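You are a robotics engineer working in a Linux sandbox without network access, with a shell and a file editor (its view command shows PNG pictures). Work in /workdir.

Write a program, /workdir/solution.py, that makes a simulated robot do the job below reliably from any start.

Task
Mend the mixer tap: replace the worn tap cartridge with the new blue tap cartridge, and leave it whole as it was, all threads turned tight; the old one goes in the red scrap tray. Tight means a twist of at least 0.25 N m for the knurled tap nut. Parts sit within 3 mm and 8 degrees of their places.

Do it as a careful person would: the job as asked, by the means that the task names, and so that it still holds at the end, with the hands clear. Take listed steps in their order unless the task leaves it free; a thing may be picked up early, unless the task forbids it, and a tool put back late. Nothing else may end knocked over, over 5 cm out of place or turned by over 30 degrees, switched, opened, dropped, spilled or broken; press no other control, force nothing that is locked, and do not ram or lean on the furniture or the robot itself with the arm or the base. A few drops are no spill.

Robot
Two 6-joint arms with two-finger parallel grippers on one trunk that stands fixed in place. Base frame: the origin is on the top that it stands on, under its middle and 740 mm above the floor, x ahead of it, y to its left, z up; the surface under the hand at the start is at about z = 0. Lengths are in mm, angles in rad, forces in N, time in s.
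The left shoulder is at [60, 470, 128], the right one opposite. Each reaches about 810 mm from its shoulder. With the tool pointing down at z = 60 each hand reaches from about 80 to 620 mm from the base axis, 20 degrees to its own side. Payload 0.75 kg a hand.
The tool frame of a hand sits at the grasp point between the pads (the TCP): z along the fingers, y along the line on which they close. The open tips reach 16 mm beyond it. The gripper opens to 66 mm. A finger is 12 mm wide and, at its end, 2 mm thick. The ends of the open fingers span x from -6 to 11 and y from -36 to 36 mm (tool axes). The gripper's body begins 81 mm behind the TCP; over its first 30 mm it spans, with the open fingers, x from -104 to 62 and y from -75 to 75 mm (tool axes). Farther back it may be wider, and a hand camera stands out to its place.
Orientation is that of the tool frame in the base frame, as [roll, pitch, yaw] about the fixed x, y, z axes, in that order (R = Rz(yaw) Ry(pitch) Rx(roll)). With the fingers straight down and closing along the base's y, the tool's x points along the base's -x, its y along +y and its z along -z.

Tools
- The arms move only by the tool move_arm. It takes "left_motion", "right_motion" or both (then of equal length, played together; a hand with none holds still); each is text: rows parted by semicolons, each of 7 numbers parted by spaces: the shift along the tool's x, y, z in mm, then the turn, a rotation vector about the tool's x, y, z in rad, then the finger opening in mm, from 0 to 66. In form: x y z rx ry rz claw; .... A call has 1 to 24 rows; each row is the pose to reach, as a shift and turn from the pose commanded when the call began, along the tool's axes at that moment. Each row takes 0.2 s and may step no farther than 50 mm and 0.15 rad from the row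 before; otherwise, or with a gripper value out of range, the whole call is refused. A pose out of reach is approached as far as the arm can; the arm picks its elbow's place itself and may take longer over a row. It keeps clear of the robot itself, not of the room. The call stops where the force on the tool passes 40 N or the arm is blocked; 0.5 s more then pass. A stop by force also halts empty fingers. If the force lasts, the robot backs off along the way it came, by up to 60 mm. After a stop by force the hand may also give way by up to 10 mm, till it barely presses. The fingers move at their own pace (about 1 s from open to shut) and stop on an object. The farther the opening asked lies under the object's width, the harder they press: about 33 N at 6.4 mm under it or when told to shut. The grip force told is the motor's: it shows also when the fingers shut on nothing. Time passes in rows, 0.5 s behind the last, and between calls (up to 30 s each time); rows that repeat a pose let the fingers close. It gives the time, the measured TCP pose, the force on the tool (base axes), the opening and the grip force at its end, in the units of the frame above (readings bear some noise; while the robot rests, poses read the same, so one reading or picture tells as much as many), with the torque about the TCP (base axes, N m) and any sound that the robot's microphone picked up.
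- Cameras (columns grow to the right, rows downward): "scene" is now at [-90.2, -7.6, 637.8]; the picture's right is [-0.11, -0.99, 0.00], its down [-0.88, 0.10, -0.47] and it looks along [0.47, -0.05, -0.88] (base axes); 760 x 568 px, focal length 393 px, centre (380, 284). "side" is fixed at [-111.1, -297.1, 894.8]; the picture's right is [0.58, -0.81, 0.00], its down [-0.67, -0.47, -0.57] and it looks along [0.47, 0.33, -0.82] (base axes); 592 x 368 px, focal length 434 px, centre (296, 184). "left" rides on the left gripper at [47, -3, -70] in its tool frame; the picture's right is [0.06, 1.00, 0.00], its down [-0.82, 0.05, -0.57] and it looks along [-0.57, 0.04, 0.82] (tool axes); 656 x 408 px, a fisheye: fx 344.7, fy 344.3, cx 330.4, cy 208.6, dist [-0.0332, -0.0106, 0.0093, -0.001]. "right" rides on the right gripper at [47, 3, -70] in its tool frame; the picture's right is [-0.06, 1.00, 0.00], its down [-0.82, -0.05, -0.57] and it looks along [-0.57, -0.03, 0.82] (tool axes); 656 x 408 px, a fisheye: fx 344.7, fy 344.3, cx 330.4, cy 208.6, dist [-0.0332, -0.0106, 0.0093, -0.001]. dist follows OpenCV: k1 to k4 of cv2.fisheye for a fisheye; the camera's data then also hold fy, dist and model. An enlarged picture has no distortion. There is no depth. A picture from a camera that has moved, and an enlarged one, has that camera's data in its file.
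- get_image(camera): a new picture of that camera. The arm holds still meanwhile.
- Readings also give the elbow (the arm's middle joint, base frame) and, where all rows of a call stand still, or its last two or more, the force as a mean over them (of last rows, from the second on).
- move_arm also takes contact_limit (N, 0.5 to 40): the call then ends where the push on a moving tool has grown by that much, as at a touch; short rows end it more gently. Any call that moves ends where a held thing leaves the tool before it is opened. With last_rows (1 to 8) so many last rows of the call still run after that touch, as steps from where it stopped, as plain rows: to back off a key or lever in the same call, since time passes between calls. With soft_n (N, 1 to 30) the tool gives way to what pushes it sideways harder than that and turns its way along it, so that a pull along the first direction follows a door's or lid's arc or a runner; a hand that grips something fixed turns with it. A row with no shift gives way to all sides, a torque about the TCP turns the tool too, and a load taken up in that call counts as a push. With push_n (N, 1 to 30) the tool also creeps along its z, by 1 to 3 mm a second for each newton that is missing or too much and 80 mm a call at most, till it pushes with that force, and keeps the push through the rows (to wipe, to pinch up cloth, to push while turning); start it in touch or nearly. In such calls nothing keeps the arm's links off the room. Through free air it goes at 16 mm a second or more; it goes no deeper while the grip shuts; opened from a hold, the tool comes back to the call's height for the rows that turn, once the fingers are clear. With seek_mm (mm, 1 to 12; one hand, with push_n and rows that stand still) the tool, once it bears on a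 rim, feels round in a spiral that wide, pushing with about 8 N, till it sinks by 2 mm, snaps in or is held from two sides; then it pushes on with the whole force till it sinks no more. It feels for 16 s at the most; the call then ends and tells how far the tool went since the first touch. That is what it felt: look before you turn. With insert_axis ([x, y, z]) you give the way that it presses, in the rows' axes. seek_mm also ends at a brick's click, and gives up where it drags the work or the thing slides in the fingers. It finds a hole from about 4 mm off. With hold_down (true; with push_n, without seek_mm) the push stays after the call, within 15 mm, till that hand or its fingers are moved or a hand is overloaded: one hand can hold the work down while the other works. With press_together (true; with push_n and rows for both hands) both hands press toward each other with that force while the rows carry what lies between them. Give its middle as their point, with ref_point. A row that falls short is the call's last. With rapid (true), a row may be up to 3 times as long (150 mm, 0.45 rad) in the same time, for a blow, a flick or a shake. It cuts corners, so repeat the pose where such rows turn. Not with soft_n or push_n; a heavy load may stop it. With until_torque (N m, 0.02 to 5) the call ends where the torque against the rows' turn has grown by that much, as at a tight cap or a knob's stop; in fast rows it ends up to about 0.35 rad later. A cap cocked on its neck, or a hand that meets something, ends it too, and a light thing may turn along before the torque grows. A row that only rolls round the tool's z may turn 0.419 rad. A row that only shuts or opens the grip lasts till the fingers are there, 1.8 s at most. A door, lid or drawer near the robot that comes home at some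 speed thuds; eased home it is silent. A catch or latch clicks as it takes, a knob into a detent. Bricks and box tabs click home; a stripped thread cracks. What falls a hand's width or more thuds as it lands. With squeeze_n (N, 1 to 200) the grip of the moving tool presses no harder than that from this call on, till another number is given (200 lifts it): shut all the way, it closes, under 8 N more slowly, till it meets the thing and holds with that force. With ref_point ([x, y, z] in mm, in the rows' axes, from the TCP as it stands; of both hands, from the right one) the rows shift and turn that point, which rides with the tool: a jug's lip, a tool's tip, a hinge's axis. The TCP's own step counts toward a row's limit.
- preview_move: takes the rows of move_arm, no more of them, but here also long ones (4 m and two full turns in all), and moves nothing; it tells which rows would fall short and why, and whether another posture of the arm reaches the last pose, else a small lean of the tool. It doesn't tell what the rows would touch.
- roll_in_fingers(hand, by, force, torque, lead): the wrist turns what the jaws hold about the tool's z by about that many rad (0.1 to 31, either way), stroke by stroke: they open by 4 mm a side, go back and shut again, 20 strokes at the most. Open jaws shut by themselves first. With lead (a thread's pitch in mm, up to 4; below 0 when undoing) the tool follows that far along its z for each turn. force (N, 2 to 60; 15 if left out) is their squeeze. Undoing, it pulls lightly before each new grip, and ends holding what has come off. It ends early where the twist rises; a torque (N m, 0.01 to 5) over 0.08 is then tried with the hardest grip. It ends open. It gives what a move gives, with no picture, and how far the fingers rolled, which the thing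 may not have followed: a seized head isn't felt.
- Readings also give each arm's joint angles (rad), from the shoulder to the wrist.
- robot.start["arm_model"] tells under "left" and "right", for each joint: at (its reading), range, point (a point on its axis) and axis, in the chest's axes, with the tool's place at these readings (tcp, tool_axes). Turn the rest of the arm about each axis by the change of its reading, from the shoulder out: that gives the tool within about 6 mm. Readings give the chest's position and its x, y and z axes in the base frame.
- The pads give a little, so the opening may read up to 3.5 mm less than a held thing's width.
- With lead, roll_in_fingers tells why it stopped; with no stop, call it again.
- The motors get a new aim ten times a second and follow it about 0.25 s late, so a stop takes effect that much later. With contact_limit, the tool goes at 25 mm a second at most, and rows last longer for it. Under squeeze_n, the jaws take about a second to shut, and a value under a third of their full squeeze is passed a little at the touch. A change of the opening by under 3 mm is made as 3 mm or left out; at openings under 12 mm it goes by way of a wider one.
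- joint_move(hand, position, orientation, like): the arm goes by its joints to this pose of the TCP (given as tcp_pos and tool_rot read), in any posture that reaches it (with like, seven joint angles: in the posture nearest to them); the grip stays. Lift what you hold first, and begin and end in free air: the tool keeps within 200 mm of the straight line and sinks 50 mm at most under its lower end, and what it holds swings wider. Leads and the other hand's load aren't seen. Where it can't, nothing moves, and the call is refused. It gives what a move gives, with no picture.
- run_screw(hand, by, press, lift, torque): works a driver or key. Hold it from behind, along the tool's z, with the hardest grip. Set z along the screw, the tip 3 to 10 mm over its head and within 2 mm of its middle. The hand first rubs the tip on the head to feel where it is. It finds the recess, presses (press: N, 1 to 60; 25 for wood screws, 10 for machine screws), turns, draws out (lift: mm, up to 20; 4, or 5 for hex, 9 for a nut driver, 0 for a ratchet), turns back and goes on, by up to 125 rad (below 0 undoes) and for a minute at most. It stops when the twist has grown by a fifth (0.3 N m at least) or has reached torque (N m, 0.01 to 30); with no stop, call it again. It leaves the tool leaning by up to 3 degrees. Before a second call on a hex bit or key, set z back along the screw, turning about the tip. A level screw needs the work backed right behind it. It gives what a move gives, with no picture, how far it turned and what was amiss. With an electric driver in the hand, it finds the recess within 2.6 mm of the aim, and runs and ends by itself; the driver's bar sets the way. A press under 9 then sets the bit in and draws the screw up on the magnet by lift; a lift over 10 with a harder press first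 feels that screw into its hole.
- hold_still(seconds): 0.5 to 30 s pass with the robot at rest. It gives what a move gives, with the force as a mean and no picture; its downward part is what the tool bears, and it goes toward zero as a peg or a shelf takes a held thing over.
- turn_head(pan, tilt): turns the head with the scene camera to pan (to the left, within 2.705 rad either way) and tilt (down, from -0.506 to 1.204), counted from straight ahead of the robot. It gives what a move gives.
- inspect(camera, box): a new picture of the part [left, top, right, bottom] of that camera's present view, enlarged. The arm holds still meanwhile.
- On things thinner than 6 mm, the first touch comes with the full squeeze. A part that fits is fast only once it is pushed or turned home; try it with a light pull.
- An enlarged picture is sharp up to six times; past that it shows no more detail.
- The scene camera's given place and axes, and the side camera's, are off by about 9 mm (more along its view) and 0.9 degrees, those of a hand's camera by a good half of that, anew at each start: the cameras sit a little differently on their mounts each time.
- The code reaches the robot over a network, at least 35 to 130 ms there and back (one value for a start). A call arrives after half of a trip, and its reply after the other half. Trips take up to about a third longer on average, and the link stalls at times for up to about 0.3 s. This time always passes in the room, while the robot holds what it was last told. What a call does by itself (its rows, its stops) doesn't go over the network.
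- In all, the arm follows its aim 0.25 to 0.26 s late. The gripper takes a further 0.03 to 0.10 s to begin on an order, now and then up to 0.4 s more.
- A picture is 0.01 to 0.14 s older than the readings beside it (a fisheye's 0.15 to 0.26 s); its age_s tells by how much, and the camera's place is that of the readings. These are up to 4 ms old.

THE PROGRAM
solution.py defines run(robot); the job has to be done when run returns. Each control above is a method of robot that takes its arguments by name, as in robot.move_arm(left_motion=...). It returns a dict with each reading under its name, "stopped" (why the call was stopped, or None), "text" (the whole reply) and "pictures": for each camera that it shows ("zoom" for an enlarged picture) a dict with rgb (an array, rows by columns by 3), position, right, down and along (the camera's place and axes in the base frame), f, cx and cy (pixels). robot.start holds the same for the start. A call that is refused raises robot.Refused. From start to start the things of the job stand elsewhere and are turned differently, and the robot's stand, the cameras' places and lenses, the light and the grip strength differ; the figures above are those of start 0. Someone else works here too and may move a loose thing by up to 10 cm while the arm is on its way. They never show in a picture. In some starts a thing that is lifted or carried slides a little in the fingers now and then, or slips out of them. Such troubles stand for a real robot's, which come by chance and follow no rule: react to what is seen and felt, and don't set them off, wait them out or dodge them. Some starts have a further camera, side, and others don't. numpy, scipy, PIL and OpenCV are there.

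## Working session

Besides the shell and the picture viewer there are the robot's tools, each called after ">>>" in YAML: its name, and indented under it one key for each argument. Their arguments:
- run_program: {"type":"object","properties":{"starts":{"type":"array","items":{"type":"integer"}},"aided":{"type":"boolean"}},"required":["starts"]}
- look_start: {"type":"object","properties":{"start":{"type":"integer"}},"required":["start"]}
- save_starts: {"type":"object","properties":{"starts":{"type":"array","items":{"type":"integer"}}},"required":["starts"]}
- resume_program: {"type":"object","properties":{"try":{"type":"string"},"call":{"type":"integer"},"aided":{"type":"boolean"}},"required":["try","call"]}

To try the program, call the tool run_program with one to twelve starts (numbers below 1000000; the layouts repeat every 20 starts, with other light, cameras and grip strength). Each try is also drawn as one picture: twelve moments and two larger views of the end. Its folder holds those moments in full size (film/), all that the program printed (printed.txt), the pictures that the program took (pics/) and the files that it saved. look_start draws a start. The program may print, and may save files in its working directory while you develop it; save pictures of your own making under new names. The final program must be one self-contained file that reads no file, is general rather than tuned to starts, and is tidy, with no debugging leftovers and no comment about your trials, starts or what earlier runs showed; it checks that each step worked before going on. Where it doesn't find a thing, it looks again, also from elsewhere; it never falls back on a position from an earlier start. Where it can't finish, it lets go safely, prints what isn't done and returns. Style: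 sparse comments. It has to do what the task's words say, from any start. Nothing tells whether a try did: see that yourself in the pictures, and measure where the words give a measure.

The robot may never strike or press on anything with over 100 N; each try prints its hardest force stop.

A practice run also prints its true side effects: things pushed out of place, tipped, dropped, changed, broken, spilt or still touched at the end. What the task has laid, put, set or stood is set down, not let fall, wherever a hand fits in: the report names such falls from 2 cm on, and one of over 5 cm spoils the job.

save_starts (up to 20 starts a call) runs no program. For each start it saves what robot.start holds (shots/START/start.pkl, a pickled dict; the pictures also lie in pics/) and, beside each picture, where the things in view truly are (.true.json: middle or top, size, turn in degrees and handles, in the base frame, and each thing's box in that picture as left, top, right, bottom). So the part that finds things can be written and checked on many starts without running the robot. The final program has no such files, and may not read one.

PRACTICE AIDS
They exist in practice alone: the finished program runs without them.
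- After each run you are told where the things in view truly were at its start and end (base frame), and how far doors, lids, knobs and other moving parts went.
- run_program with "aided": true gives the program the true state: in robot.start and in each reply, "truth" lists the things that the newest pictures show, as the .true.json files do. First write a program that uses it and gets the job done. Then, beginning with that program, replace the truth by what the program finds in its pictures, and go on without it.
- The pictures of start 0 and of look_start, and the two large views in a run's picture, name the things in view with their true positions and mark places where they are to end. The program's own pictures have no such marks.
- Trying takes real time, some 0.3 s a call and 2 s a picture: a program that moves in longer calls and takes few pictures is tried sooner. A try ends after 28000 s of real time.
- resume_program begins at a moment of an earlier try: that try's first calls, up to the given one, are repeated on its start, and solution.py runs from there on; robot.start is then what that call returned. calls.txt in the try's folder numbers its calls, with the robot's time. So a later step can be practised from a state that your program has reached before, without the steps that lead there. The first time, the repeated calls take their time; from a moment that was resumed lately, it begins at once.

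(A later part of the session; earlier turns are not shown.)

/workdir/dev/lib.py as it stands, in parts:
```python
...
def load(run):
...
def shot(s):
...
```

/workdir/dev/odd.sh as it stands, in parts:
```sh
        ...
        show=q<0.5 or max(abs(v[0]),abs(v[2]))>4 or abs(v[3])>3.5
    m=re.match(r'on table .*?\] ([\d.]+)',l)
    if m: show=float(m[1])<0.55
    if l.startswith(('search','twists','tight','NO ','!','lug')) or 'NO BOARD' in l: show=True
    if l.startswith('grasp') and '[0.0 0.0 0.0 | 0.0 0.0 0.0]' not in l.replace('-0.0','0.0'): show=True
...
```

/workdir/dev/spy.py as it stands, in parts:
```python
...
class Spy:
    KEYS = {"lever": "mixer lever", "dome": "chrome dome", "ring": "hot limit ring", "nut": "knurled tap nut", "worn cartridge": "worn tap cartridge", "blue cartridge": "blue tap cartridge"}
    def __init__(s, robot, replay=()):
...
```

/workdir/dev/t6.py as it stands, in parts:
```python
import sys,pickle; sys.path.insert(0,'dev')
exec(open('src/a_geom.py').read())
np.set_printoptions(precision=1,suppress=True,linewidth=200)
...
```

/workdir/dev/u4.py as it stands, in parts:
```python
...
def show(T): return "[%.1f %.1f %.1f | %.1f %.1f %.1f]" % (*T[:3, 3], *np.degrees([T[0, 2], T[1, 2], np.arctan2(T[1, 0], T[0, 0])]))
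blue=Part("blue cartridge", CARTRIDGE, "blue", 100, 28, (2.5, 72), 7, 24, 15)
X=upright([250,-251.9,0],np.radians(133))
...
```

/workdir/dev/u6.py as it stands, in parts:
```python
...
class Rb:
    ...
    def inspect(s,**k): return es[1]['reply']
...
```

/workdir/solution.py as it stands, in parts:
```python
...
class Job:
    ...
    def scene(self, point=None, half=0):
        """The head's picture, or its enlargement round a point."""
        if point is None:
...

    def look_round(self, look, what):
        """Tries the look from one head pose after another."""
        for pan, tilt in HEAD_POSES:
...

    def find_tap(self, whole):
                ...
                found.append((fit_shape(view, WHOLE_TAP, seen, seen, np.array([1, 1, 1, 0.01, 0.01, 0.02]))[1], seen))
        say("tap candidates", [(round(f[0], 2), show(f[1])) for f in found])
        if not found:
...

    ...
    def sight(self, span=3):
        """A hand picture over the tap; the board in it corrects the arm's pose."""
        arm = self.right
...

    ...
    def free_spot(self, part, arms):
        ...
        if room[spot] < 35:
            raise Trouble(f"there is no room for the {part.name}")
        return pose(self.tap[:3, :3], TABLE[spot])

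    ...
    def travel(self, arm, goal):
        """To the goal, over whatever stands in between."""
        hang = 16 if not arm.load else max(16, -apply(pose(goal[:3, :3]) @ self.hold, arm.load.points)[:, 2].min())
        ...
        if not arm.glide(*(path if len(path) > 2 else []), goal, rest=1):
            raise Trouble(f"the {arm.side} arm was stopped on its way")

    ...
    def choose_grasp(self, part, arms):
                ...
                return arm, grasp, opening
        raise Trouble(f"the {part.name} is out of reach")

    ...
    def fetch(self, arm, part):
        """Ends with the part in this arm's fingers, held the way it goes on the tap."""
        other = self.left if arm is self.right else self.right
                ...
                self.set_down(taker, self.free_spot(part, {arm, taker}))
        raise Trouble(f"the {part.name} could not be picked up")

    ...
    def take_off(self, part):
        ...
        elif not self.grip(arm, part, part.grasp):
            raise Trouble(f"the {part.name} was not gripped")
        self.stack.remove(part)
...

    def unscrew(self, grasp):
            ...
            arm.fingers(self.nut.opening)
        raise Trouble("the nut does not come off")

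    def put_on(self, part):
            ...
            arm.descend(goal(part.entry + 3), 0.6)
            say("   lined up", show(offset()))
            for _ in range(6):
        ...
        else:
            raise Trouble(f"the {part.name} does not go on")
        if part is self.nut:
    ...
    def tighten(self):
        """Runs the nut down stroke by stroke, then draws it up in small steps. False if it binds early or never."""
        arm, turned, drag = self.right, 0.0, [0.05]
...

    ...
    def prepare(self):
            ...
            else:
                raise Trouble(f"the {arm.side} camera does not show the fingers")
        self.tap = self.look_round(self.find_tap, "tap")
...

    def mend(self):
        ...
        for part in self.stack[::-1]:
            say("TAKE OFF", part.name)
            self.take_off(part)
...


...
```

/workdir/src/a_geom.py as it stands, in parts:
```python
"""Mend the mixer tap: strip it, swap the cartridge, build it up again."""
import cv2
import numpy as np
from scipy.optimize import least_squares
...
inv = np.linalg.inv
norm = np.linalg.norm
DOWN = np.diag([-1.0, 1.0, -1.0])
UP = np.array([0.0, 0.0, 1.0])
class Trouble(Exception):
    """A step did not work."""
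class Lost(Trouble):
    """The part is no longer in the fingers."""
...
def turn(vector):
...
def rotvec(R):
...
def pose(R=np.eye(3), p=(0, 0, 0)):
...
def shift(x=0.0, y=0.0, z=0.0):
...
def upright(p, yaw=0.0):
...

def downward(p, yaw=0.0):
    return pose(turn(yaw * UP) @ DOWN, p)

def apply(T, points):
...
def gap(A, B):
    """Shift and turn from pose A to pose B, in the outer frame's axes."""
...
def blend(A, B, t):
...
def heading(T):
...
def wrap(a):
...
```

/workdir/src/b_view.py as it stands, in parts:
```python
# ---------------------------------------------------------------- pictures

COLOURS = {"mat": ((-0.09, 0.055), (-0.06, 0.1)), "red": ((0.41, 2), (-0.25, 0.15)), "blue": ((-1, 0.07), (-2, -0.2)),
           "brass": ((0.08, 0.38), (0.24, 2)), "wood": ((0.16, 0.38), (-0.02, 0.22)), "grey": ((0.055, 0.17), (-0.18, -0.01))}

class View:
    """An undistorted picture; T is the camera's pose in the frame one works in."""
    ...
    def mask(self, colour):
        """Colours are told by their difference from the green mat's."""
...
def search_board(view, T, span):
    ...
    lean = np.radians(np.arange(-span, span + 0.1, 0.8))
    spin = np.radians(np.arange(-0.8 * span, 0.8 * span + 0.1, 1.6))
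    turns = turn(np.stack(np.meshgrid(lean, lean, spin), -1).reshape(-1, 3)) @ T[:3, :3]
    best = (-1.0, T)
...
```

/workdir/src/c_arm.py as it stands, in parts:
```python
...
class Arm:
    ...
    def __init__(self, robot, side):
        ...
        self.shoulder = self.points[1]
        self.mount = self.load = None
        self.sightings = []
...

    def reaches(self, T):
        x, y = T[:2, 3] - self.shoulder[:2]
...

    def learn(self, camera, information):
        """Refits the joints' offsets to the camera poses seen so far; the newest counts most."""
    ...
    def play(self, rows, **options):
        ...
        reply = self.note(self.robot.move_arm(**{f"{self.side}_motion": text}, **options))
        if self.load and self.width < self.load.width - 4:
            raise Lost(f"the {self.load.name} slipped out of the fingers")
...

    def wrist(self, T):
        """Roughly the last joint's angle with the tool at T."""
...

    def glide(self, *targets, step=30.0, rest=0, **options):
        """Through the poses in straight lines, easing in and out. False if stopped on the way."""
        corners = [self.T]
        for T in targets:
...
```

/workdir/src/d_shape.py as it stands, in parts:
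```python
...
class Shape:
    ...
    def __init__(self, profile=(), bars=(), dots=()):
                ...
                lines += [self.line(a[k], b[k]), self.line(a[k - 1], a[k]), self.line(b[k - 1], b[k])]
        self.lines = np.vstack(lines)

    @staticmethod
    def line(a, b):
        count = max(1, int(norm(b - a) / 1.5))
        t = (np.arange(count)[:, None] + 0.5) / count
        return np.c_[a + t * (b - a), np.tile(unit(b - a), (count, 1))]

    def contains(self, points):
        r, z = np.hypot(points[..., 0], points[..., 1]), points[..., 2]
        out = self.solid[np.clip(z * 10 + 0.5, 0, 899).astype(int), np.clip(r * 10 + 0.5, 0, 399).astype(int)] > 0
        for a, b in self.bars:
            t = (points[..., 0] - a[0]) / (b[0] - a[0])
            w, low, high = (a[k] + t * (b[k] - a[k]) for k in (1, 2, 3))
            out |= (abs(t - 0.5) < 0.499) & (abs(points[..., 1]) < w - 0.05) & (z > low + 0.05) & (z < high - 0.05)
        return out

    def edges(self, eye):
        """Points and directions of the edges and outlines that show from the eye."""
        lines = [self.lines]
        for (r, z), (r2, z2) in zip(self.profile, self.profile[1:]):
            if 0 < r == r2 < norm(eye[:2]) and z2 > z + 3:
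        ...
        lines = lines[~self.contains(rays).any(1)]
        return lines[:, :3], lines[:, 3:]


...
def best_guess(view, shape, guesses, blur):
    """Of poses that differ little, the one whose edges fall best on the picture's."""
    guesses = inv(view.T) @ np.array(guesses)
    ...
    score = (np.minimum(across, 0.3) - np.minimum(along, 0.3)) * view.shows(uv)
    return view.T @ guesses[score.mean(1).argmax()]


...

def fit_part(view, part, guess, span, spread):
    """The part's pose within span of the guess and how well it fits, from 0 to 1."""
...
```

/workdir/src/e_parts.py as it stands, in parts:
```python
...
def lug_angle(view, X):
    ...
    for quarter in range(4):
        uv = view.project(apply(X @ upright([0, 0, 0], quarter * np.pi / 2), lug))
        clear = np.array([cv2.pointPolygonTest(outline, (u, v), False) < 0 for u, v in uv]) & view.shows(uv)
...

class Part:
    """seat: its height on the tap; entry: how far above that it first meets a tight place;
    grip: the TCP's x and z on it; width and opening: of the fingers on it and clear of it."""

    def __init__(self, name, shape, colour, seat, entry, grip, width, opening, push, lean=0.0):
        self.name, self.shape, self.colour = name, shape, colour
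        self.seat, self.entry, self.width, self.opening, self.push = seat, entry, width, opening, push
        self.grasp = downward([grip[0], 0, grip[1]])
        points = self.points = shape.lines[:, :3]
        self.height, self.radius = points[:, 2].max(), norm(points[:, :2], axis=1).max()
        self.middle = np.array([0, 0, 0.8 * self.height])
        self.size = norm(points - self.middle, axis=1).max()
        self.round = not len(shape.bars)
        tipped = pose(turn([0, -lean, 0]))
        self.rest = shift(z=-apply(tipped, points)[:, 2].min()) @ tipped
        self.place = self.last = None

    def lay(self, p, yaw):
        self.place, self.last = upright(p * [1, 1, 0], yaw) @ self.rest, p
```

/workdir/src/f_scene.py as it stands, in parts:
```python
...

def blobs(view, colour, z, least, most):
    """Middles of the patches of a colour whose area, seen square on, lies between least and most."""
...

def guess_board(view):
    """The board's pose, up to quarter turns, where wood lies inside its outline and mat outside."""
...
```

View /workdir/pics/m.png

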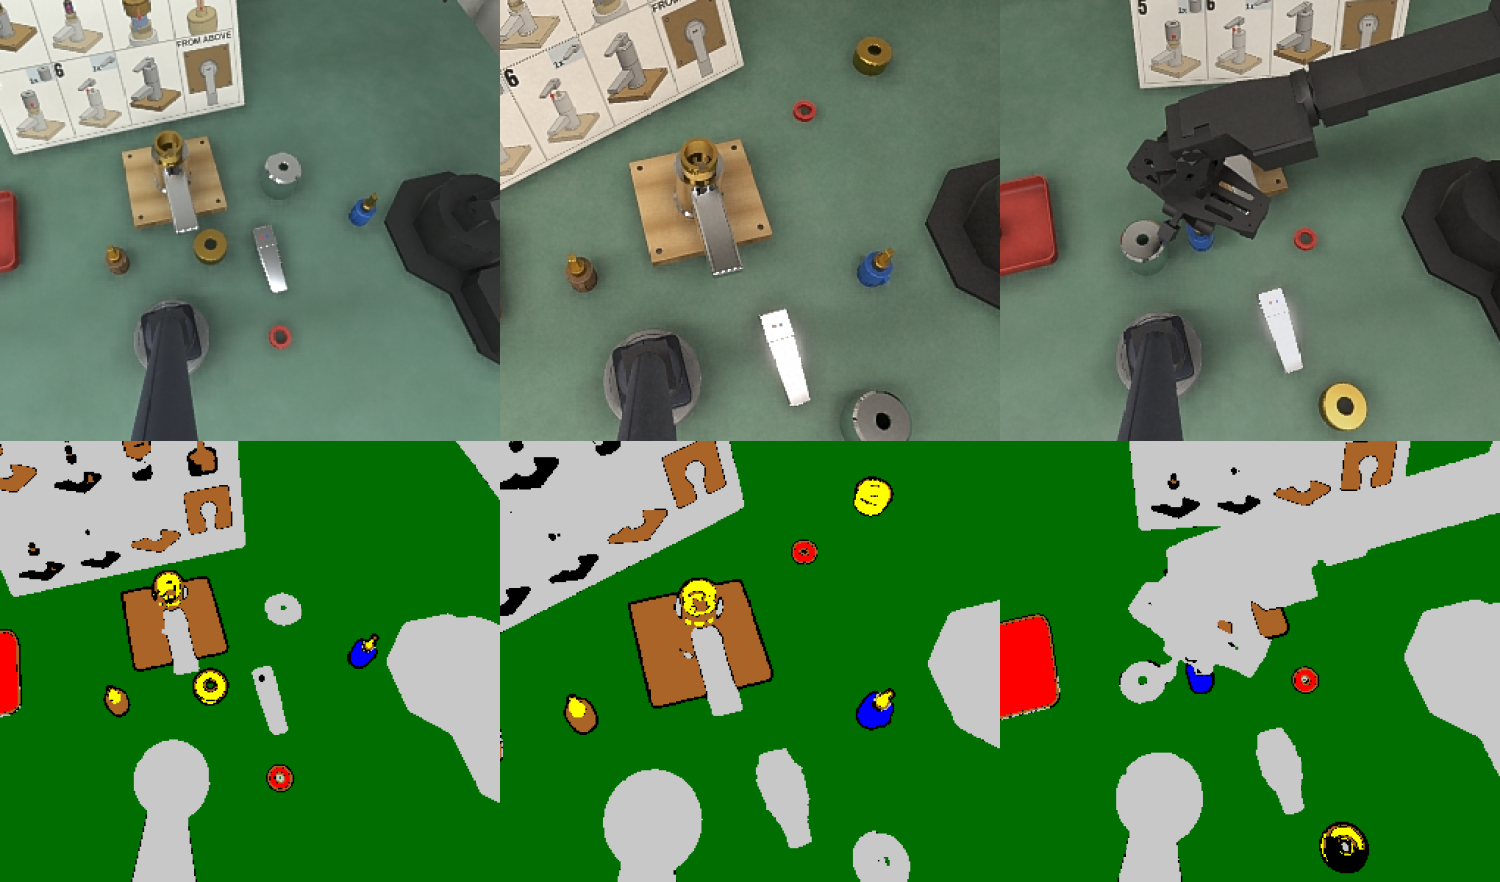

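```bash
cd /workdir && cp -r src dev/src_v2 && python - <<'E'
s=open('src/a_geom.py').read()
s=s.replace('import cv2\n','import copy\n\nimport cv2\n')
s=s.replace('''def downward(''','''def pitch(angle):
    return pose(turn([0, angle, 0]))


def spin(angle):
    return pose(turn(angle * UP))


def downward(''')
open('src/a_geom.py','w').write(s)

s=open('src/b_view.py').read()
s=s.replace('''"grey": ((0.055, 0.17), (-0.18, -0.01))}''','''"grey": ((0.055, 0.17), (-0.18, -0.01)),
           "warm": ((0.08, 0.38), (0.02, 2))}''')
s=s.replace("    spin = np.radians(np.arange(-0.8 * span","    roll = np.radians(np.arange(-0.8 * span").replace("np.meshgrid(lean, lean, spin)","np.meshgrid(lean, lean, roll)")
open('src/b_view.py','w').write(s)

s=open('src/c_arm.py').read()
a=s.index('    def reaches'); b=s.index('    def learn')
s=s[:a]+'''    def posture(self, T):
        """The joint readings for the tool at T with the elbow up and the wrist unflipped; None if too near a limit."""
        x, y = T[:2, 3] - self.shoulder[:2]
        bearing = np.arctan2(y, x)
        q = self.joints(T, np.array([bearing, 0.3, 1.2, 0, 1.6, bearing - np.arctan2(-T[0, 1], T[1, 1])]))
        if q is None:
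            return None
        q[5] = wrap(q[5])
        margin = np.array([0.1, 0.1, 0.25, 1.3, 0.06, 0.05])
        return q if q[4] > 0.25 and (abs(q - self.limits.mean(1)) < np.ptp(self.limits, axis=1) / 2 - margin).all() else None

    def line(self, goal):
        """Poses on the straight line to the goal, turning the way round that the joints allow."""
        q = self.posture(goal)
        if q is None:
            raise Trouble(f"the {self.side} arm does not reach far enough")
        count = 2 + int(max(norm(gap(self.T, goal)[:2]) / 25, abs(q - self.q).max() / 0.3))
        return [pose(self.true(self.q + t * (q - self.q), self.tool, self.errors)[:3, :3], blend(self.T, goal, t)[:3, 3])
                for t in np.linspace(0, 1, count)]

'''+s[b:]
a=s.index('    def wrist'); b=s.index('    def glide')
s=s[:a]+s[b:]
a=s.index('        corners = [self.T]'); b=s.index('        legs = ')
s=s[:a]+'        corners = [self.T, *targets]\n'+s[b:]
s=s.replace("self.width < self.load.width - 4:","self.width < self.held - 5:")
s=s.replace("self.mount = self.load = None","self.mount = self.load = self.held = None")
open('src/c_arm.py','w').write(s)

s=open('src/d_shape.py').read()
s=s.replace('''        self.lines = np.vstack(lines)

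''','''        self.lines = np.vstack(lines)
        self.place(np.eye(4))

    def place(self, frame):
        self.frame, self.points = frame, apply(frame, self.lines[:, :3])
        self.height, self.radius = self.points[:, 2].max(), norm(self.points[:, :2], axis=1).max()
        self.middle = 0.8 * self.height * UP
        self.size = norm(self.points - self.middle, axis=1).max()

    def resting(self, tipped):
        """The shape as it lies on a flat top when it is tipped like that."""
        other = copy.copy(self)
        other.place(shift(z=-apply(tipped, self.points)[:, 2].min()) @ tipped)
        return other

''')
s=s.replace('''        lines = [self.lines]
''','''        lines, eye = [self.lines], apply(inv(self.frame), eye)
''')
s=s.replace("        return lines[:, :3], lines[:, 3:]\n","        return apply(self.frame, lines[:, :3]), lines[:, 3:] @ self.frame[:3, :3].T\n")
s=s.replace('''the one whose edges fall best on the picture's."""''','''the one whose edges fall best on the picture's, and its score."""''')
s=s.replace("    return view.T @ guesses[score.mean(1).argmax()]\n","    return view.T @ guesses[score.mean(1).argmax()], score.mean(1).max()\n")
a=s.index('def fit_part')
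s=s[:a]+'''def scan(view, shape, X, span, size, limit=np.inf):
    """The best pose on a grid of that size within the span."""
    step = np.array([1, 1, 1, 1 / shape.size, 1 / shape.size, 1 / shape.radius])
    scale = view.f / norm(apply(X, shape.middle) - view.T[:3, 3])
    poses = around(X, shape.middle, np.minimum(span, limit * step), size * step)
    return best_guess(view, shape, poses, max(1.0, 0.45 * size * scale))


def best(fits):
    return max(fits, key=lambda fit: fit[1])


def fit_part(view, shape, colour, guess, span, spread):
    """A part's pose within span of the guess and how well it fits, from 0 to 1."""
    spread, rough = np.array(spread, float), scan(view, shape, guess, span, 3.5)[0]
    starts = [guess] + [scan(view, shape, X, span, 1.2, 3.5)[0] for X in (guess, rough)]
    X, quality = best(fit_shape(view, shape, X, guess, spread) for X in starts)
    if span[5]:
        turned = best_guess(view, shape, [X @ spin(a) for a in np.linspace(-0.4, 0.4, 41)], 1.5)[0]
        X, quality = best([(X, quality), fit_shape(view, shape, turned, guess, spread, (2, 1.5))])
    outline = cv2.convexHull(view.project(apply(X, shape.points)).clip(-2000, 2000).astype(np.int32))
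    inside = cv2.fillConvexPoly(np.zeros((view.h, view.w), np.uint8), outline, 1) > 0
    return X, quality * (inside.any() and view.mask(colour)[inside].mean() > 0.15)


'''
open('src/d_shape.py','w').write(s)

s=open('src/e_parts.py').read()
s=s.replace("X @ upright([0, 0, 0], quarter * np.pi / 2)","X @ spin(quarter * np.pi / 2)")
a=s.index('class Part:')
s=s[:a]+'''class Part:
    """seat: its height on the tap; entry: how far above that it first meets a tight place; push: what seats it;
    grip and waist: the height and width at which it is held, from above and when it lies some other way."""

    def __init__(self, name, shape, colour, seat, entry, push, grip, waist, ahead=2.0, tips=(0, np.pi / 2, np.pi)):
        self.name, self.shape, self.colour = name, shape, colour
        self.seat, self.entry, self.push, self.waist = seat, entry, push, waist
        self.grasp, self.width, self.opening = downward([ahead, 0, grip[0]]), grip[1], min(66, max(30, grip[1] + 17))
        self.round = not len(shape.bars)
        self.sides = [shape.resting(pitch(angle)) for angle in tips]
        self.spot, self.side, self.last = None, 0, None

    def lay(self, X, side, level):
        """Notes where it rests and on which of its sides."""
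        self.spot, self.side, self.last = upright([*X[:2, 3], level], heading(X)), side, X[:3, 3]

    def spins(self, side):
        """Whether it looks the same however it is turned when it rests on that side."""
        return self.round and side != 1


'''
open('src/e_parts.py','w').write(s)

s=open('src/f_scene.py').read()
a=s.index('def blobs'); b=s.index('def guess_board')
s=s[:a]+'''def blobs(view, mask, z, least, most):
    """Middles of the mask's patches whose area, seen square on, lies between least and most."""
    count, labels, stats, middles = cv2.connectedComponentsWithStats(mask.astype(np.uint8))
    places = view.on_plane(middles[1:], z)
    depth = apply(inv(view.T), places)[:, 2]
    area = stats[1:, cv2.CC_STAT_AREA] * depth ** 3 / view.f ** 2 / norm(places - view.T[:3, 3], axis=1)
    return list(places[(area > least) & (area < most) & (depth > 0)])


'''+s[b:]
open('src/f_scene.py','w').write(s)
E
cat > src/g_job.py <<'E'
# ---------------------------------------------------------------- the job

WIDE = [110, 0, 550, 240]
IN_HAND = (20, 0.5, 20, 0.008, 0.2, 0.02)
HEAD_POSES = ((-0.25, 1.1), (0.3, 1.1), (-0.7, 1.1), (0.0, 0.85))


class Job:
    def __init__(self, robot):
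        self.robot = robot
        self.right, self.left = Arm(robot, "right"), Arm(robot, "left")
        self.lever = Part("lever", LEVER, "grey", 167, 13.5, 18, (17, 31), (10, 31), tips=(-0.2, np.pi / 2, np.pi))
        self.dome = Part("dome", DOME, "grey", 100, 44, 5, (48, 54.5), (36, 54.5))
        self.ring = Part("ring", RING, "red", 144, 10.5, 4, (17, 28), (5, 28))
        self.nut = Part("nut", NUT, "warm", 117, 13, 6, (20, 48), (14, 48), ahead=0.5)
        self.worn, self.new = (Part(name, CARTRIDGE, colour, 100, 28, 12, (72, 7), (26, 31), 2.5, (0, np.pi / 2))
                               for name, colour in (("worn cartridge", "wood"), ("blue cartridge", "blue")))
        self.stack = [self.worn, self.nut, self.ring, self.dome, self.lever]
        self.parts = self.stack + [self.new]
        self.tap = self.hold = self.perch = None
        self.head = np.eye(4)

    @property
    def top(self):
        return max([128] + [part.seat + part.shape.height for part in self.stack])

    def level(self, p):
        """The height of what a part at that place rests on: the board or the table."""
        return BOARD[2] * (abs(apply(inv(self.tap), p)[:2]) < BOARD[:2]).all()

    # ------------------------------------------------------------ looking with the head

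    def scene(self, point=None, half=0):
        """The head's picture, or its enlargement round a point."""
        if point is None:
            view = self.overview = View(self.robot.get_image(camera="scene")["pictures"]["scene"])
            self.lens = view.T
            view.T = view.T @ self.head
            return view
        whole = self.overview
        r = half * whole.f / norm(point - whole.T[:3, 3]) * np.array([1.34, 1])
        c = np.clip(whole.project(point), r, np.array([whole.w, whole.h]) - r)
        view = View(self.robot.inspect(camera="scene", box=[int(a) for a in (*(c - r), *(c + r))])["pictures"]["zoom"])
        view.T = whole.T @ inv(self.lens) @ view.T
        return view

    def look_round(self, look):
        """Tries the look from one head pose after another."""
        for pan, tilt in HEAD_POSES:
            self.robot.turn_head(pan=pan, tilt=tilt)
            self.robot.hold_still(seconds=0.5)
            found = look(self.scene())
            if found is not None:
                break
        if (pan, tilt) != HEAD_POSES[0]:
            self.robot.turn_head(pan=HEAD_POSES[0][0], tilt=HEAD_POSES[0][1])
        return found

    def find_tap(self, whole):
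        board = guess_board(whole)
        if board is None:
            return None
        view, found = self.scene(board[:3, 3] + 60 * UP, 150), []
        for quarter in range(4):
            fit = fit_board(view, inv(board @ spin(quarter * np.pi / 2)) @ view.T, 2, False)
            if fit:
                seen = view.T @ inv(fit[0])
                found.append((seen, fit_shape(view, WHOLE_TAP, seen, seen, np.array([1, 1, 1, 0.01, 0.01, 0.02]))[1]))
        say("tap candidates", [(round(f[1], 2), show(f[0])) for f in found])
        if not found:
            return None
        seen = best(found)[0]
        tap = upright(seen[:3, 3] * [1, 1, 0], heading(seen))
        self.head = inv(self.lens) @ tap @ inv(seen) @ self.lens
        return tap

    @staticmethod
    def find_tray(whole):
        return next(iter(blobs(whole, whole.mask("red"), 10, 9000, 40000)), None)

    def find_part(self, whole, part):
        """A loose part's spot and the side that it rests on."""
        odd = cv2.morphologyEx(1 - whole.mask("mat"), cv2.MORPH_OPEN, np.ones((2, 2)))
        own = whole.mask("brass" if part is self.nut else part.colour)
        others = [other.spot[:3, 3] for other in self.parts if other.spot is not None]
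        places = []
        for place in blobs(whole, odd, 25, 250, 7500) + blobs(whole, own, 25, 150, 4500):
            if norm(place - self.tap[:3, 3]) < 550 and all(norm((place - p)[:2]) > 22 for p in others + places):
                places.append(place)
        found = [(None, 0.45)]
        for place in sorted(places, key=lambda p: norm(p - part.last))[:6]:
            view, level = self.scene(place, 80), self.level(place)
            guesses = []
            for side, shape in enumerate(part.sides):
                centre = (shape.points.min(0) + shape.points.max(0)) / 2
                seen = whole.on_plane(whole.project(place), level + centre[2])
                for yaw in [heading(self.tap)] if part.spins(side) else np.arange(0, 2 * np.pi, np.pi / 12):
                    guess = upright([*seen[:2], level], yaw) @ shift(-centre[0], -centre[1])
                    guesses.append((*scan(view, shape, guess, (21, 21, 0, 0, 0, 0), 3.5), side))
            for side, shape in enumerate(part.sides):
                for guess, _, _ in sorted((g for g in guesses if g[2] == side), key=lambda g: -g[1])[:3]:
                    span = (4, 4, 0, 0, 0, 0 if part.spins(side) else 0.15)
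                    X, quality = fit_part(view, shape, part.colour, guess, span, (20, 20, 1, 0.02, 0.02, 1 if span[5] else 0.001))
                    found.append(((X, side, level), quality))
            say("search", part.name, place, [(f[0][1], round(f[1], 2)) for f in found[1:]], best(found)[0] and show(best(found)[0][0]), self.robot.true(part))
            if best(found)[1] > 0.62:
                break
        return best(found)[0]

    def search(self, part):
        self.park(self.right)
        self.park(self.left)
        found = self.look_round(lambda whole: self.find_part(whole, part))
        if found is None:
            raise Trouble(f"the {part.name} was not found")
        part.lay(*found)
        self.bare = from_above(self.overview, "mat") > 0.5

    # ------------------------------------------------------------ looking with a hand

    def sight(self, span=3):
        """A hand picture over the tap; the board in it corrects the arm's pose."""
        arm = self.right
        view = arm.picture(WIDE)
        fit = fit_board(view, inv(self.tap) @ view.T, span, self.lever not in self.stack + [arm.load])
        before = arm.T
        if fit:
            arm.learn(self.tap @ fit[0], fit[1])
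            view.T = arm.T @ arm.mount
        say("   sight", "jump " + str(gap(before, arm.T)[:3]) if fit else "NO BOARD", "tool", show(inv(self.tap) @ arm.T @ pose(DOWN)))
        return view

    def in_hand(self, arm, view):
        """Measures how the part sits in the fingers, for it may slide."""
        part = arm.load
        for sunk, span in ((0, (3, 0, 3, 0, 0.08, 0)), (9, (7, 0, 14, 0, 0.16, 0)), (5, (10, 0, 18, 0, 0.6, 0))):
            X, quality = fit_part(view, part.shape, part.colour, shift(z=-sunk) @ arm.T @ self.hold, span, IN_HAND)
            say("   in hand", part.name, show(part.grasp @ inv(arm.T) @ X), round(quality, 2), "at", show(inv(self.tap) @ X), self.robot.true(part, self.tap))
            if quality > 0.45:
                self.hold = inv(arm.T) @ X
                return True
        return False

    def on_table(self, arm, view, part, guess, reach):
        tilt, spins = 0.012 if arm.sightings else 0.06, part.spins(part.side)
        X, quality = fit_part(view, part.sides[part.side], part.colour, guess,
                              (reach, reach, reach / 3, 0, 0, 0 if spins else min(0.2, reach / 60)), (20, 20, 20, tilt, tilt, 0.001 if spins else 1))
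        say("   on table", part.name, show(X), round(quality, 2), self.robot.true(part))
        if quality < 0.45:
            return None
        if not arm.sightings:
            arm.learn(guess @ inv(X) @ view.T, np.diag([0.1] * 3 + [4000] * 3))
            X, view.T = arm.T @ arm.mount @ inv(view.T) @ X, arm.T @ arm.mount
        return X

    def on_tap(self, part, heights, reach, tilt):
        """Looks down on the tap for the part at these heights above its seat."""
        arm = self.right
        above = self.tap @ downward([0, 0, max(self.top, part.seat + max(heights) + part.shape.height) + 35])
        self.travel(arm, above)
        view = self.sight()
        X, quality = best(fit_part(view, part.shape, part.colour, self.tap @ shift(z=part.seat + height),
                                   (reach, reach, 4, 0, 0, 0 if part.round else reach / 20), (20, 20, 20, tilt, tilt, 0.001 if part.round else 1)) for height in heights)
        say("   SEATED" if len(heights) == 1 else "! on tap", part.name, show(inv(self.tap @ shift(z=part.seat)) @ X), round(quality, 2), self.robot.true(part, self.tap))
        return X, quality

    # ------------------------------------------------------------ room

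    def boxes(self, part):
        """What stands about, other than the part: each a pose with the low and the high corner."""
        fixed = [(self.tap, -BOARD, BOARD), (self.tap, [-28, -28, 0], [28, 28, self.top]),
                 (self.tap, SPOUT * [1, -1, 0.7], SPOUT * [0, 1, 1]), (np.eye(4), [-30, -30, 0], [30, 30, 600])]
        loose = [(p.spot, p.sides[p.side].points) for p in self.parts if p.spot is not None and p is not part]
        return fixed + [(X, points.min(0), points.max(0)) for X, points in loose]

    def room(self, T, opening, part):
        """How far the hand at T keeps from everything but the part, which it may not reach under."""
        points = apply(T, hand_points(opening))
        points[:, 2] = np.where(points[:, 2] < 30, points[:, 2] + 8, points[:, 2])
        if points[:, 2].min() < 7:
            return 0.0
        return min(sample(self.leaflet, cell(points)[None]).min(), *(from_box(points, *box).min() for box in self.boxes(part)))

    def free_spot(self, part, side, arms):
        """Where the held part can rest on that side with room for the hand, well within the arms' reach."""
        view, shape = self.scene(), part.sides[side]
        things = sum(from_above(view, colour) for colour in ("blue", "red", "warm")) > 0.5
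        free = (self.bare & ~things) | (from_above(view, "mat") > 0.5)
        room = distance(cv2.medianBlur(free.astype(np.uint8), 3))
        for X, low, high in self.boxes(part):
            room = np.minimum(room, from_box(TABLE, X, low - 200 * UP, high + 200 * UP))
        if side:
            room -= shape.radius / 2
        elif part is self.lever:
            room = np.min([sample(room, cell(TABLE - x * self.tap[:3, 0])) + x / 4 for x in (0, 35, 70)], 0)
        away = norm(TABLE - self.tap[:3, 3], axis=-1)
        short = lambda value, least: np.maximum(0, least - value)
        cost = 0.6 * away + 1.2 * short(away, 170) + 2 * short(room, 65) + 20 * short(room, 42) + short(TABLE[..., 0], 100)
        cost += short(self.leaflet, 145) + 20 * short(self.leaflet, 110) + 20 * short(norm(TABLE, axis=-1), 140)
        for arm in arms:
            reach = norm((TABLE - arm.shoulder)[..., :2], axis=-1)
            cost += 2 * short(-reach, -420) + 20 * short(-reach, -540) + short(reach, 270) + 20 * short(reach, 220)
        grasp = shape.frame @ inv(self.hold)
        for index in np.argsort(cost, axis=None)[:4000:8]:
            spot = np.unravel_index(index, cost.shape)
            for yaw in (0, 1, -1, 2, -2, 3, -3, 4)[:8 if grasp[2, 2] > -0.8 else 1] if room[spot] > 35 else ():
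                X = upright(TABLE[spot], heading(self.tap) + yaw * np.pi / 4)
                if all(arm.posture(shift(z=z) @ X @ grasp) is not None for arm in arms for z in (0, 70)) and \
                        self.room(shift(z=4) @ X @ grasp, 66 if side else part.opening, part) > 14:
                    say("   spot", TABLE[spot], yaw, room[spot], cost[spot])
                    return X
        raise Trouble(f"there is no room for the {part.name}")

    # ------------------------------------------------------------ moving

    def travel(self, arm, goal):
        """To the goal, over whatever stands in between."""
        path = arm.line(goal)
        points = np.vstack([hand_points(arm.claw)] + ([apply(self.hold, arm.load.shape.points)] if arm.load else []))
        for T in path:
            under = T[:3, 3] * [1, 1, 0] + 60 * UP
            low = arm is self.left and arm.load and min(from_box(under, *box) for box in self.boxes(arm.load)) > 65
            floor = np.interp(norm((T - self.tap)[:2, 3]), [70, 130], [self.top + 25, 46 if low else SPOUT[2] + 20])
            wrist = apply(T, [0, 0, -200]) - arm.shoulder
            T[2, 3] += min(max(0, floor - apply(T, points)[:, 2].min()), np.sqrt(max(0, 585 ** 2 - wrist[:2] @ wrist[:2])) - wrist[2])
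        if not arm.glide(*(path if len(path) > 2 else []), goal, rest=1):
            raise Trouble(f"the {arm.side} arm was stopped on its way")

    @staticmethod
    def lookout(arm):
        return downward([280, np.sign(arm.shoulder[1]) * 410, 300])

    def park(self, arm):
        if norm(gap(arm.T, self.lookout(arm))[:3]) > 100:
            self.travel(arm, self.lookout(arm))

    def grip(self, arm, part, grasp, width):
        arm.fingers(0, 1)
        self.hold, arm.held = inv(grasp), arm.width
        arm.load = part if abs(arm.width - width) < 4 else None
        return arm.load is not None

    @staticmethod
    def let_go(arm, opening, lift):
        before, arm.load = arm.T, None
        arm.fingers(opening, 1)
        arm.glide(before @ shift(z=-lift), step=12, rest=1)

    # ------------------------------------------------------------ on the table

    @staticmethod
    def grasps(part):
        """The ways to hold the part as it rests: cost, tool pose on its spot, width, and the side to put it down on."""
        side, frame = part.side, part.sides[part.side].frame
        count = 12 if part.spins(side) else 4 if part.shape is CARTRIDGE and not side else 2
        for yaw in wrap(2 * np.pi * np.arange(count) / count):
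            if not side:
                for lean in (0, 0.3, -0.3, 0.55, -0.55, 0.75, -0.75):
                    plain = not lean and (part.round or not yaw)
                    yield 10 * abs(lean) + abs(yaw) / 2 + 3 * (not plain), frame @ spin(yaw) @ part.grasp @ pitch(lean), part.width, 0
                continue
            for lean in (0, 0.3, -0.3, 0.55, -0.55, 0.7, -0.7, 0.8, -0.8):
                grasp = downward(apply(frame, part.waist[0] * UP), yaw) @ pitch(lean) @ shift(-3.5, 0, -9)
                tipped = pitch(-np.pi / 2) @ (spin(-yaw) if part.spins(side) else np.eye(4)) @ grasp
                rights = tipped[2, 2] < -0.63
                yield (4 * abs(abs(lean) - 0.8) if rights else 15 + 10 * abs(lean)) + abs(yaw) / 2, grasp, part.waist[1], side - rights

    def choose_grasp(self, part, arms):
        options = []
        for cost, grasp, width, side in self.grasps(part):
            for opening in (min(66, max(30, width + 17)), min(66, width + 10)):
                room = self.room(part.spot @ grasp, opening, part)
                total = cost + 3 * max(0, 7 - room) - opening / 8
                options += [(total + 8 * i, arm, grasp, width, opening, side) for i, arm in enumerate(arms) if room > 1]
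        for _, arm, grasp, *rest in sorted(options, key=lambda option: option[0]):
            if all(arm.posture(part.spot @ grasp @ shift(z=-height)) is not None for height in (0, 85)):
                say("   grasp", arm.side, show(grasp @ inv(part.sides[part.side].frame @ part.grasp)), rest)
                return arm, grasp, *rest
        raise Trouble(f"the {part.name} is out of reach")

    def pick_up(self, arm, part, grasp, width, opening):
        shape, X, part.spot, arm.claw = part.sides[part.side], part.spot, None, opening
        clear = max(0, shape.height - grasp[2, 3]) + 16
        for height, reach in ((clear + 40, 24), (clear + 6, 7), (0, 3)):
            goal = X @ grasp @ shift(z=-height)
            keyed = reach > 10 and part is self.new and not part.side and grasp[2, 2] < -0.99
            if keyed:
                goal = goal @ shift(x=24) @ pitch(0.35)
            if reach > 10:
                self.travel(arm, goal)
                arm.settle(goal, 4, 2)
            else:
                arm.descend(goal, 2 if height else 1)
            view, level = arm.picture(WIDE), self.level(X[:3, 3])
            X = self.on_table(arm, view, part, X, reach)
            if X is None:
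                break
            if keyed and (angle := lug_angle(view, X)):
                part.lay(X @ spin(angle), 0, level)
                break
        else:
            arm.descend(X @ grasp, 1)
            if self.grip(arm, part, inv(shape.frame) @ grasp, width):
                if part.spins(part.side):
                    self.hold = self.hold @ spin(np.arctan2(-self.hold[1, 0], self.hold[1, 1]))
                p = apply(inv(self.tap), X[:3, 3]) * [1, 1, 0]
                away = self.tap[:3, :3] @ (p - np.clip(p, SPOUT * [1, -1, 0], SPOUT * [0, 1, 0]))
                aside = away * max(0, 45 / (norm(away) + 1) - 1)
                arm.glide(*(pose(p=lift) @ arm.T for lift in (12 * UP, aside + 14 * UP, aside + 30 * UP)), step=10, rest=1)
                self.in_hand(arm, arm.picture(WIDE))
                return True
            arm.fingers(opening)
        arm.glide(arm.T @ shift(z=-40))
        return False

    def set_down(self, arm, spot, side=0):
        part = arm.load
        frame = part.sides[side].frame
        self.travel(arm, shift(z=22) @ spot @ frame @ inv(self.hold))
        self.in_hand(arm, arm.picture(WIDE))
        arm.descend(shift(z=6) @ spot @ frame @ inv(self.hold), 4)
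        for _ in range(5):
            before = arm.T
            arm.press(4, 5)
            X = arm.T @ self.hold @ inv(frame)
            if gap(arm.T, before)[2] < 1.5 and X[2, 3] < spot[2, 3] + 6:
                break
        say("   down", show(X), self.robot.true(part))
        part.lay(X, side, spot[2, 3])
        self.let_go(arm, min(66, max(30, arm.held + 17)), max(0, part.sides[side].height - arm.T[2, 3]) + 38)

    def fetch(self, arm, part):
        """Ends with the part in this arm's fingers, held the way it goes on the tap."""
        other = self.left if arm is self.right else self.right
        for _ in range(10):
            if part.spot is None:
                self.search(part)
            taker, grasp, width, opening, side = self.choose_grasp(part, (arm, other))
            self.park(other if taker is arm else arm)
            if self.pick_up(taker, part, grasp, width, opening):
                if taker is arm and not part.side and norm(rotvec((part.grasp @ self.hold)[:3, :3])) < 0.2:
                    return
                self.set_down(taker, self.free_spot(part, side, {arm, taker}), side)
                if side != part.side or width != part.width:
                    part.spot = None
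        raise Trouble(f"the {part.name} could not be picked up")

    # ------------------------------------------------------------ on the tap

    def take_off(self, part):
        arm, seated = self.right, self.tap @ shift(z=part.seat)
        grasp = (seated if self.perch is None else self.perch) @ part.grasp
        arm.claw = part.opening
        above = grasp @ shift(z=min(-30, grasp[2, 3] - self.top - 32))
        self.travel(arm, above)
        arm.settle(above, 2.5)
        self.sight()
        arm.descend(grasp @ shift(z=-8), 1.5)
        self.sight()
        arm.descend(grasp, 1.0)
        if part is self.nut:
            self.unscrew(grasp, 3 if self.perch is None else 0)
        elif not self.grip(arm, part, part.grasp, part.width):
            raise Lost(f"the {part.name} was not gripped")
        self.stack, self.perch = [other for other in self.stack if other is not part], None
        free = lambda: shift(z=self.top + 14 - part.seat) @ seated @ inv(self.hold)
        arm.glide(shift(z=np.clip(gap(arm.T, free())[2], 0, 30)) @ arm.T, step=6)
        arm.glide(free(), step=10, rest=1)
        self.in_hand(arm, self.sight())
        arm.glide(free(), step=8)

    def unscrew(self, grasp, strokes):
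        """Turns the nut back under a light pull; after so many strokes it tries whether it comes away."""
        arm, home = self.right, self.right.q[5]
        for stroke in range(9):
            arm.roll(2.7 - arm.q[5])
            if not self.grip(arm, self.nut, self.nut.grasp, self.nut.width):
                raise Lost("the nut was not gripped")
            low = arm.T[2, 3]
            arm.play([[0, 0, -4, 0, 0, 0, 0]])
            arm.roll(-2.7 - arm.q[5])
            if stroke >= strokes:
                arm.glide(shift(z=16) @ arm.T, step=5)
                say("   pulled", arm.T[2, 3] - low, arm.force)
                if arm.T[2, 3] > low + 11:
                    arm.glide(shift(z=14) @ arm.T, step=7)
                    return arm.roll(home - arm.q[5])
                arm.glide(shift(z=-16) @ arm.T, step=8)
            arm.play([[0, 0, 2.7, 0, 0, 0, 0]])
            arm.load = None
            arm.fingers(self.nut.opening)
        raise Trouble("the nut does not come off")

    def put_on(self, part):
        arm = self.right
        goal = lambda height: self.tap @ shift(z=part.seat + height) @ inv(self.hold)
        offset = lambda: inv(self.tap @ shift(z=part.seat)) @ arm.T @ self.hold
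        look = lambda: self.in_hand(arm, self.sight())
        clear = self.top + 14 - part.seat
        self.travel(arm, goal(clear + 10))
        look()
        arm.descend(goal(clear), 2)
        for attempt in range(4):
            if offset()[2, 3] > max(part.entry + 25, clear - 8):
                arm.descend(goal(clear - 11), 1.2)
            arm.descend(goal(part.entry + 7), 1)
            look()
            arm.descend(goal(part.entry + 3), 0.6)
            say("   lined up", show(offset()))
            for _ in range(6):
                before = arm.T
                arm.press(part.push, 6, **({"seek_mm": 3} if attempt else {}))
                say("   pressed", show(offset()), arm.force)
                if gap(arm.T, before)[2] < 1.5 or attempt:
                    break
            look()
            if offset()[2, 3] < (6.5 if part is self.nut else 3):
                break
            say("! stuck", show(offset()))
            arm.glide(goal(part.entry + 14), step=8, rest=1)
            look()
        else:
            raise Trouble(f"the {part.name} does not go on")
        home = arm.q[5]
        if part is self.nut:
            say("   tight", self.tighten())
        self.stack.append(part)
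        self.let_go(arm, 66, 0)
        if part is self.nut:
            arm.roll(home - arm.q[5])
        arm.glide(shift(z=self.top + 35 - goal(0)[2, 3]) @ goal(0), step=12, rest=1)
        X, quality = self.on_tap(part, [0], 3, 0.01)

    def tighten(self):
        """Runs the nut down stroke by stroke, then draws it up in small steps. False if it binds early or never."""
        arm, turned, drag = self.right, 0.0, [0.05]
        for _ in range(24):
            if arm.q[5] > 2.4:
                arm.load = None
                arm.fingers(self.nut.opening)
                arm.roll(-2.7 - arm.q[5])
                self.grip(arm, self.nut, inv(self.hold), self.nut.width)
            start = arm.q[5]
            reply = arm.roll(min(2.7, 2.55 - start), 0.25 if turned < 12 else 0.13, until_torque=0.2)
            turned += arm.q[5] - start
            say("   turned", round(turned, 2), show(inv(self.tap) @ arm.T @ pose(DOWN)), arm.torque, reply["stopped"])
            if not reply["stopped"] and arm.torque[2] < 0.3:
                drag.append(arm.torque[2])
                continue
            twists = [0.0]
            while len(twists) < 16 and arm.q[5] < 2.97 and twists[-1] < 0.45:
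                arm.roll(0.03)
                twists.append(arm.torque[2] - np.median(drag))
            say("   twists", np.array(twists), np.median(drag))
            if np.sort(twists)[-2] > 0.33 or twists[-1] >= 0.45:
                return turned > 12
        return False

    # ------------------------------------------------------------ the steps

    def take(self, arm, part):
        """Gets the part into the arm's fingers, from the tap or from the table."""
        if part in self.stack or self.perch is not None:
            self.park(self.left)
            self.take_off(part)
            if arm is self.right:
                return
            self.set_down(self.right, self.free_spot(part, 0, (self.right, self.left)))
        self.fetch(arm, part)

    def strip(self, part):
        self.take(self.right, part)
        self.set_down(self.right, self.free_spot(part, 0, (self.right,)))

    def scrap(self, part):
        arm = self.left
        self.take(arm, part)
        for _ in range(4):
            self.travel(arm, upright([*self.tray[:2], 45], heading(self.tap)) @ inv(self.hold))
            view = arm.picture([0, 0, 656, 300])
            depth = distance(from_above(view, "mat", 20) < 0.5) * (from_above(view, "red", 20) > 0.5)
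            merit = np.minimum(depth, 55) - 0.2 * norm(TABLE - self.tray, axis=-1)
            spot = np.unravel_index(merit.argmax(), merit.shape)
            say("   tray", self.tray, TABLE[spot], depth[spot])
            if depth[spot] > 45 and norm((TABLE[spot] - self.tray)[:2]) < 35:
                self.set_down(arm, upright(TABLE[spot] + 4 * UP, heading(self.tap)))
                return self.park(arm)
            self.park(arm)
            self.tray = self.look_round(self.find_tray)
            if self.tray is None:
                break
        raise Trouble("the scrap tray was not found")

    def mount(self, part):
        self.take(self.right, part)
        self.put_on(part)

    def recover(self, part):
        """After a slip: gets the hand clear and sees whether the part has stayed on the tap."""
        arm = self.left if self.left.load else self.right
        near = norm(gap(arm.T, self.tap)[:2]) < 60
        say("! LOST", part.name, show(inv(self.tap) @ arm.T))
        part.last, part.spot, self.perch = arm.T[:3, 3] * [1, 1, 0], None, None
        self.stack = [other for other in self.stack if other is not part]
        self.let_go(arm, 66 if near else part.opening, 0)
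        arm.glide(shift(z=max(10, (self.top + 60 if near else 110) - arm.T[2, 3])) @ arm.T, step=12)
        if near:
            X, quality = self.on_tap(part, np.arange(0, max(part.entry, self.top - part.seat - 20) + 8, 8), 7, 0.1)
            if quality > 0.5:
                self.perch = X

    def persist(self, step, part):
        say({"strip": "TAKE OFF", "scrap": "SCRAP", "mount": "PUT ON"}[step.__name__], part.name)
        for _ in range(6):
            try:
                return step(part)
            except Lost:
                self.recover(part)
        raise Trouble(f"the {part.name} keeps slipping")

    def prepare(self):
        for arm in (self.left, self.right):
            arm.claw = 66
            for yaw in (0, 0.6, -0.6, 1.2):
                arm.glide(*arm.line(self.lookout(arm) @ spin(yaw)), rest=1)
                if arm.calibrate():
                    break
            else:
                raise Trouble(f"the {arm.side} camera does not show the fingers")
        self.tap = self.look_round(self.find_tap)
        self.tray = self.look_round(self.find_tray)
        if self.tap is None or self.tray is None:
            raise Trouble("the tap or the scrap tray was not found")
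        self.leaflet = from_leaflet(self.scene())
        for part in self.parts:
            part.last = self.tap[:3, 3]
        self.search(self.new)
        self.travel(self.right, self.tap @ downward([-15, 0, 285]))
        self.sight(10)

    def mend(self):
        self.prepare()
        for part in (self.lever, self.dome, self.ring, self.nut):
            self.persist(self.strip, part)
        self.persist(self.scrap, self.worn)
        for part in (self.new, self.nut, self.ring, self.dome, self.lever):
            self.persist(self.mount, part)
        self.park(self.right)


E
cat > dev/u8.py <<'E'
exec(open('/workdir/dev/lib.py').read())
def show(T): return "[%.1f %.1f %.1f | %.1f %.1f %.1f]" % (*T[:3, 3], *np.degrees([T[0, 2], T[1, 2], np.arctan2(T[1, 0], T[0, 0])]))
say=print
for s in (0,5,14,4):
    st,T=shot(s)
    class Rb:
        start=st
        def get_image(s,**k): return st
    J=Job(Rb()); J.tap=upright(np.array(T['chrome dome']['centre'])*[1,1,0]); v=J.scene(); J.leaflet=from_leaflet(v); J.bare=from_above(v,'mat')>.5
    t=T['blue tap cartridge']; J.new.lay(upright(np.array(t['centre'],float),np.radians(t['yaw']+90)),0,0)
    t=time.time()
    for p in J.stack[::-1]:
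        J.hold=inv(p.grasp); J.stack.remove(p)
        X=J.free_spot(p,0,(J.right,J.left) if p is J.worn else (J.right,)); p.lay(X,0,0)
    for p in J.parts: J.choose_grasp(p,(J.right,J.left))
    if s==0:
      for p in J.parts[1:]:
        for side in range(1,len(p.sides)):
          p.lay(upright([250,-280,0],1.),side,0); keep=[(o,o.spot) for o in J.parts if o is not p]
          for o,_ in keep: o.spot=None
          print(p.name,side)
          try: J.choose_grasp(p,(J.right,J.left))
          except Trouble as e: print(e)
    print(time.time()-t)
E
python dev/u8.py | grep -v spot | cut -c1-150
```

```text
   grasp right [0.0 0.0 0.0 | 0.0 0.0 0.0] [7, 30, 0]
   grasp right [0.0 0.0 0.0 | 0.0 0.0 0.0] [48, 65, 0]
   grasp right [0.0 0.0 0.0 | 0.0 0.0 0.0] [28, 45, 0]
   grasp right [0.0 0.0 0.0 | 0.0 0.0 0.0] [54.5, 66, 0]
   grasp right [0.0 0.0 0.0 | -0.0 0.0 0.0] [31, 48, 0]
   grasp right [0.0 0.0 0.0 | 0.0 0.0 90.0] [7, 30, 0]
nut 1
   grasp right [-13.9 -0.0 13.9 | 57.3 0.0 -180.0] [48, 65, np.int64(1)]
nut 2
   grasp right [0.0 12.8 23.8 | -0.0 -36.9 -90.0] [48, 65, np.int64(1)]
ring 1
   grasp right [21.4 0.0 6.9 | -57.3 0.0 0.0] [28, 45, np.int64(1)]
ring 2
the ring is out of reach
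dome 1
   grasp right [6.5 -0.0 -11.0 | 57.3 0.0 -180.0] [54.5, 66, np.int64(1)]
dome 2
   grasp right [0.0 17.0 39.6 | -0.0 -41.1 -90.0] [54.5, 66, np.int64(1)]
lever 1
   grasp right [27.0 0.0 7.5 | -57.3 0.0 0.0] [31, 48, np.int64(1)]
lever 2
   grasp right [1.5 0.0 24.4 | -0.0 0.0 180.0] [31, 48, np.int64(2)]
blue cartridge 1
   grasp right [9.5 -0.0 -47.5 | 57.3 0.0 -180.0] [31, 48, np.int64(1)]
1.4989032745361328
   grasp right [0.0 0.0 0.0 | 0.0 0.0 0.0] [7, 30, 0]
   grasp right [0.0 0.0 0.0 | 0.0 0.0 60.0] [48, 65, 0]
   grasp right [0.0 0.0 0.0 | 0.0 0.0 0.0] [28, 45, 0]
   grasp right [0.0 0.0 0.0 | 0.0 0.0 0.0] [54.5, 66, 0]
   grasp right [0.0 0.0 0.0 | -0.0 0.0 0.0] [31, 48, 0]
   grasp right [0.0 0.0 0.0 | 0.0 0.0 90.0] [7, 17, 0]
0.9553782939910889
   grasp right [0.0 0.0 0.0 | 0.0 0.0 0.0] [7, 30, 0]
   grasp right [0.0 0.0 0.0 | 0.0 0.0 0.0] [48, 65, 0]
   grasp right [0.0 0.0 0.0 | 0.0 0.0 0.0] [28, 45, 0]
   grasp right [0.0 0.0 0.0 | 0.0 0.0 0.0] [54.5, 66, 0]
   grasp right [0.0 0.0 0.0 | -0.0 0.0 0.0] [31, 48, 0]
   grasp right [0.0 0.0 0.0 | 0.0 0.0 90.0] [7, 30, 0]
0.9863033294677734
   grasp right [0.0 0.0 0.0 | 0.0 0.0 0.0] [7, 30, 0]
   grasp right [0.0 0.0 0.0 | 0.0 0.0 0.0] [48, 65, 0]
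   grasp right [0.0 0.0 0.0 | 0.0 0.0 0.0] [28, 45, 0]
   grasp right [0.0 0.0 0.0 | 0.0 0.0 0.0] [54.5, 66, 0]
   grasp right [0.0 0.0 0.0 | -0.0 0.0 0.0] [31, 48, 0]
   grasp right [0.0 0.0 0.0 | 0.0 0.0 0.0] [7, 30, 0]
0.9791157245635986
```

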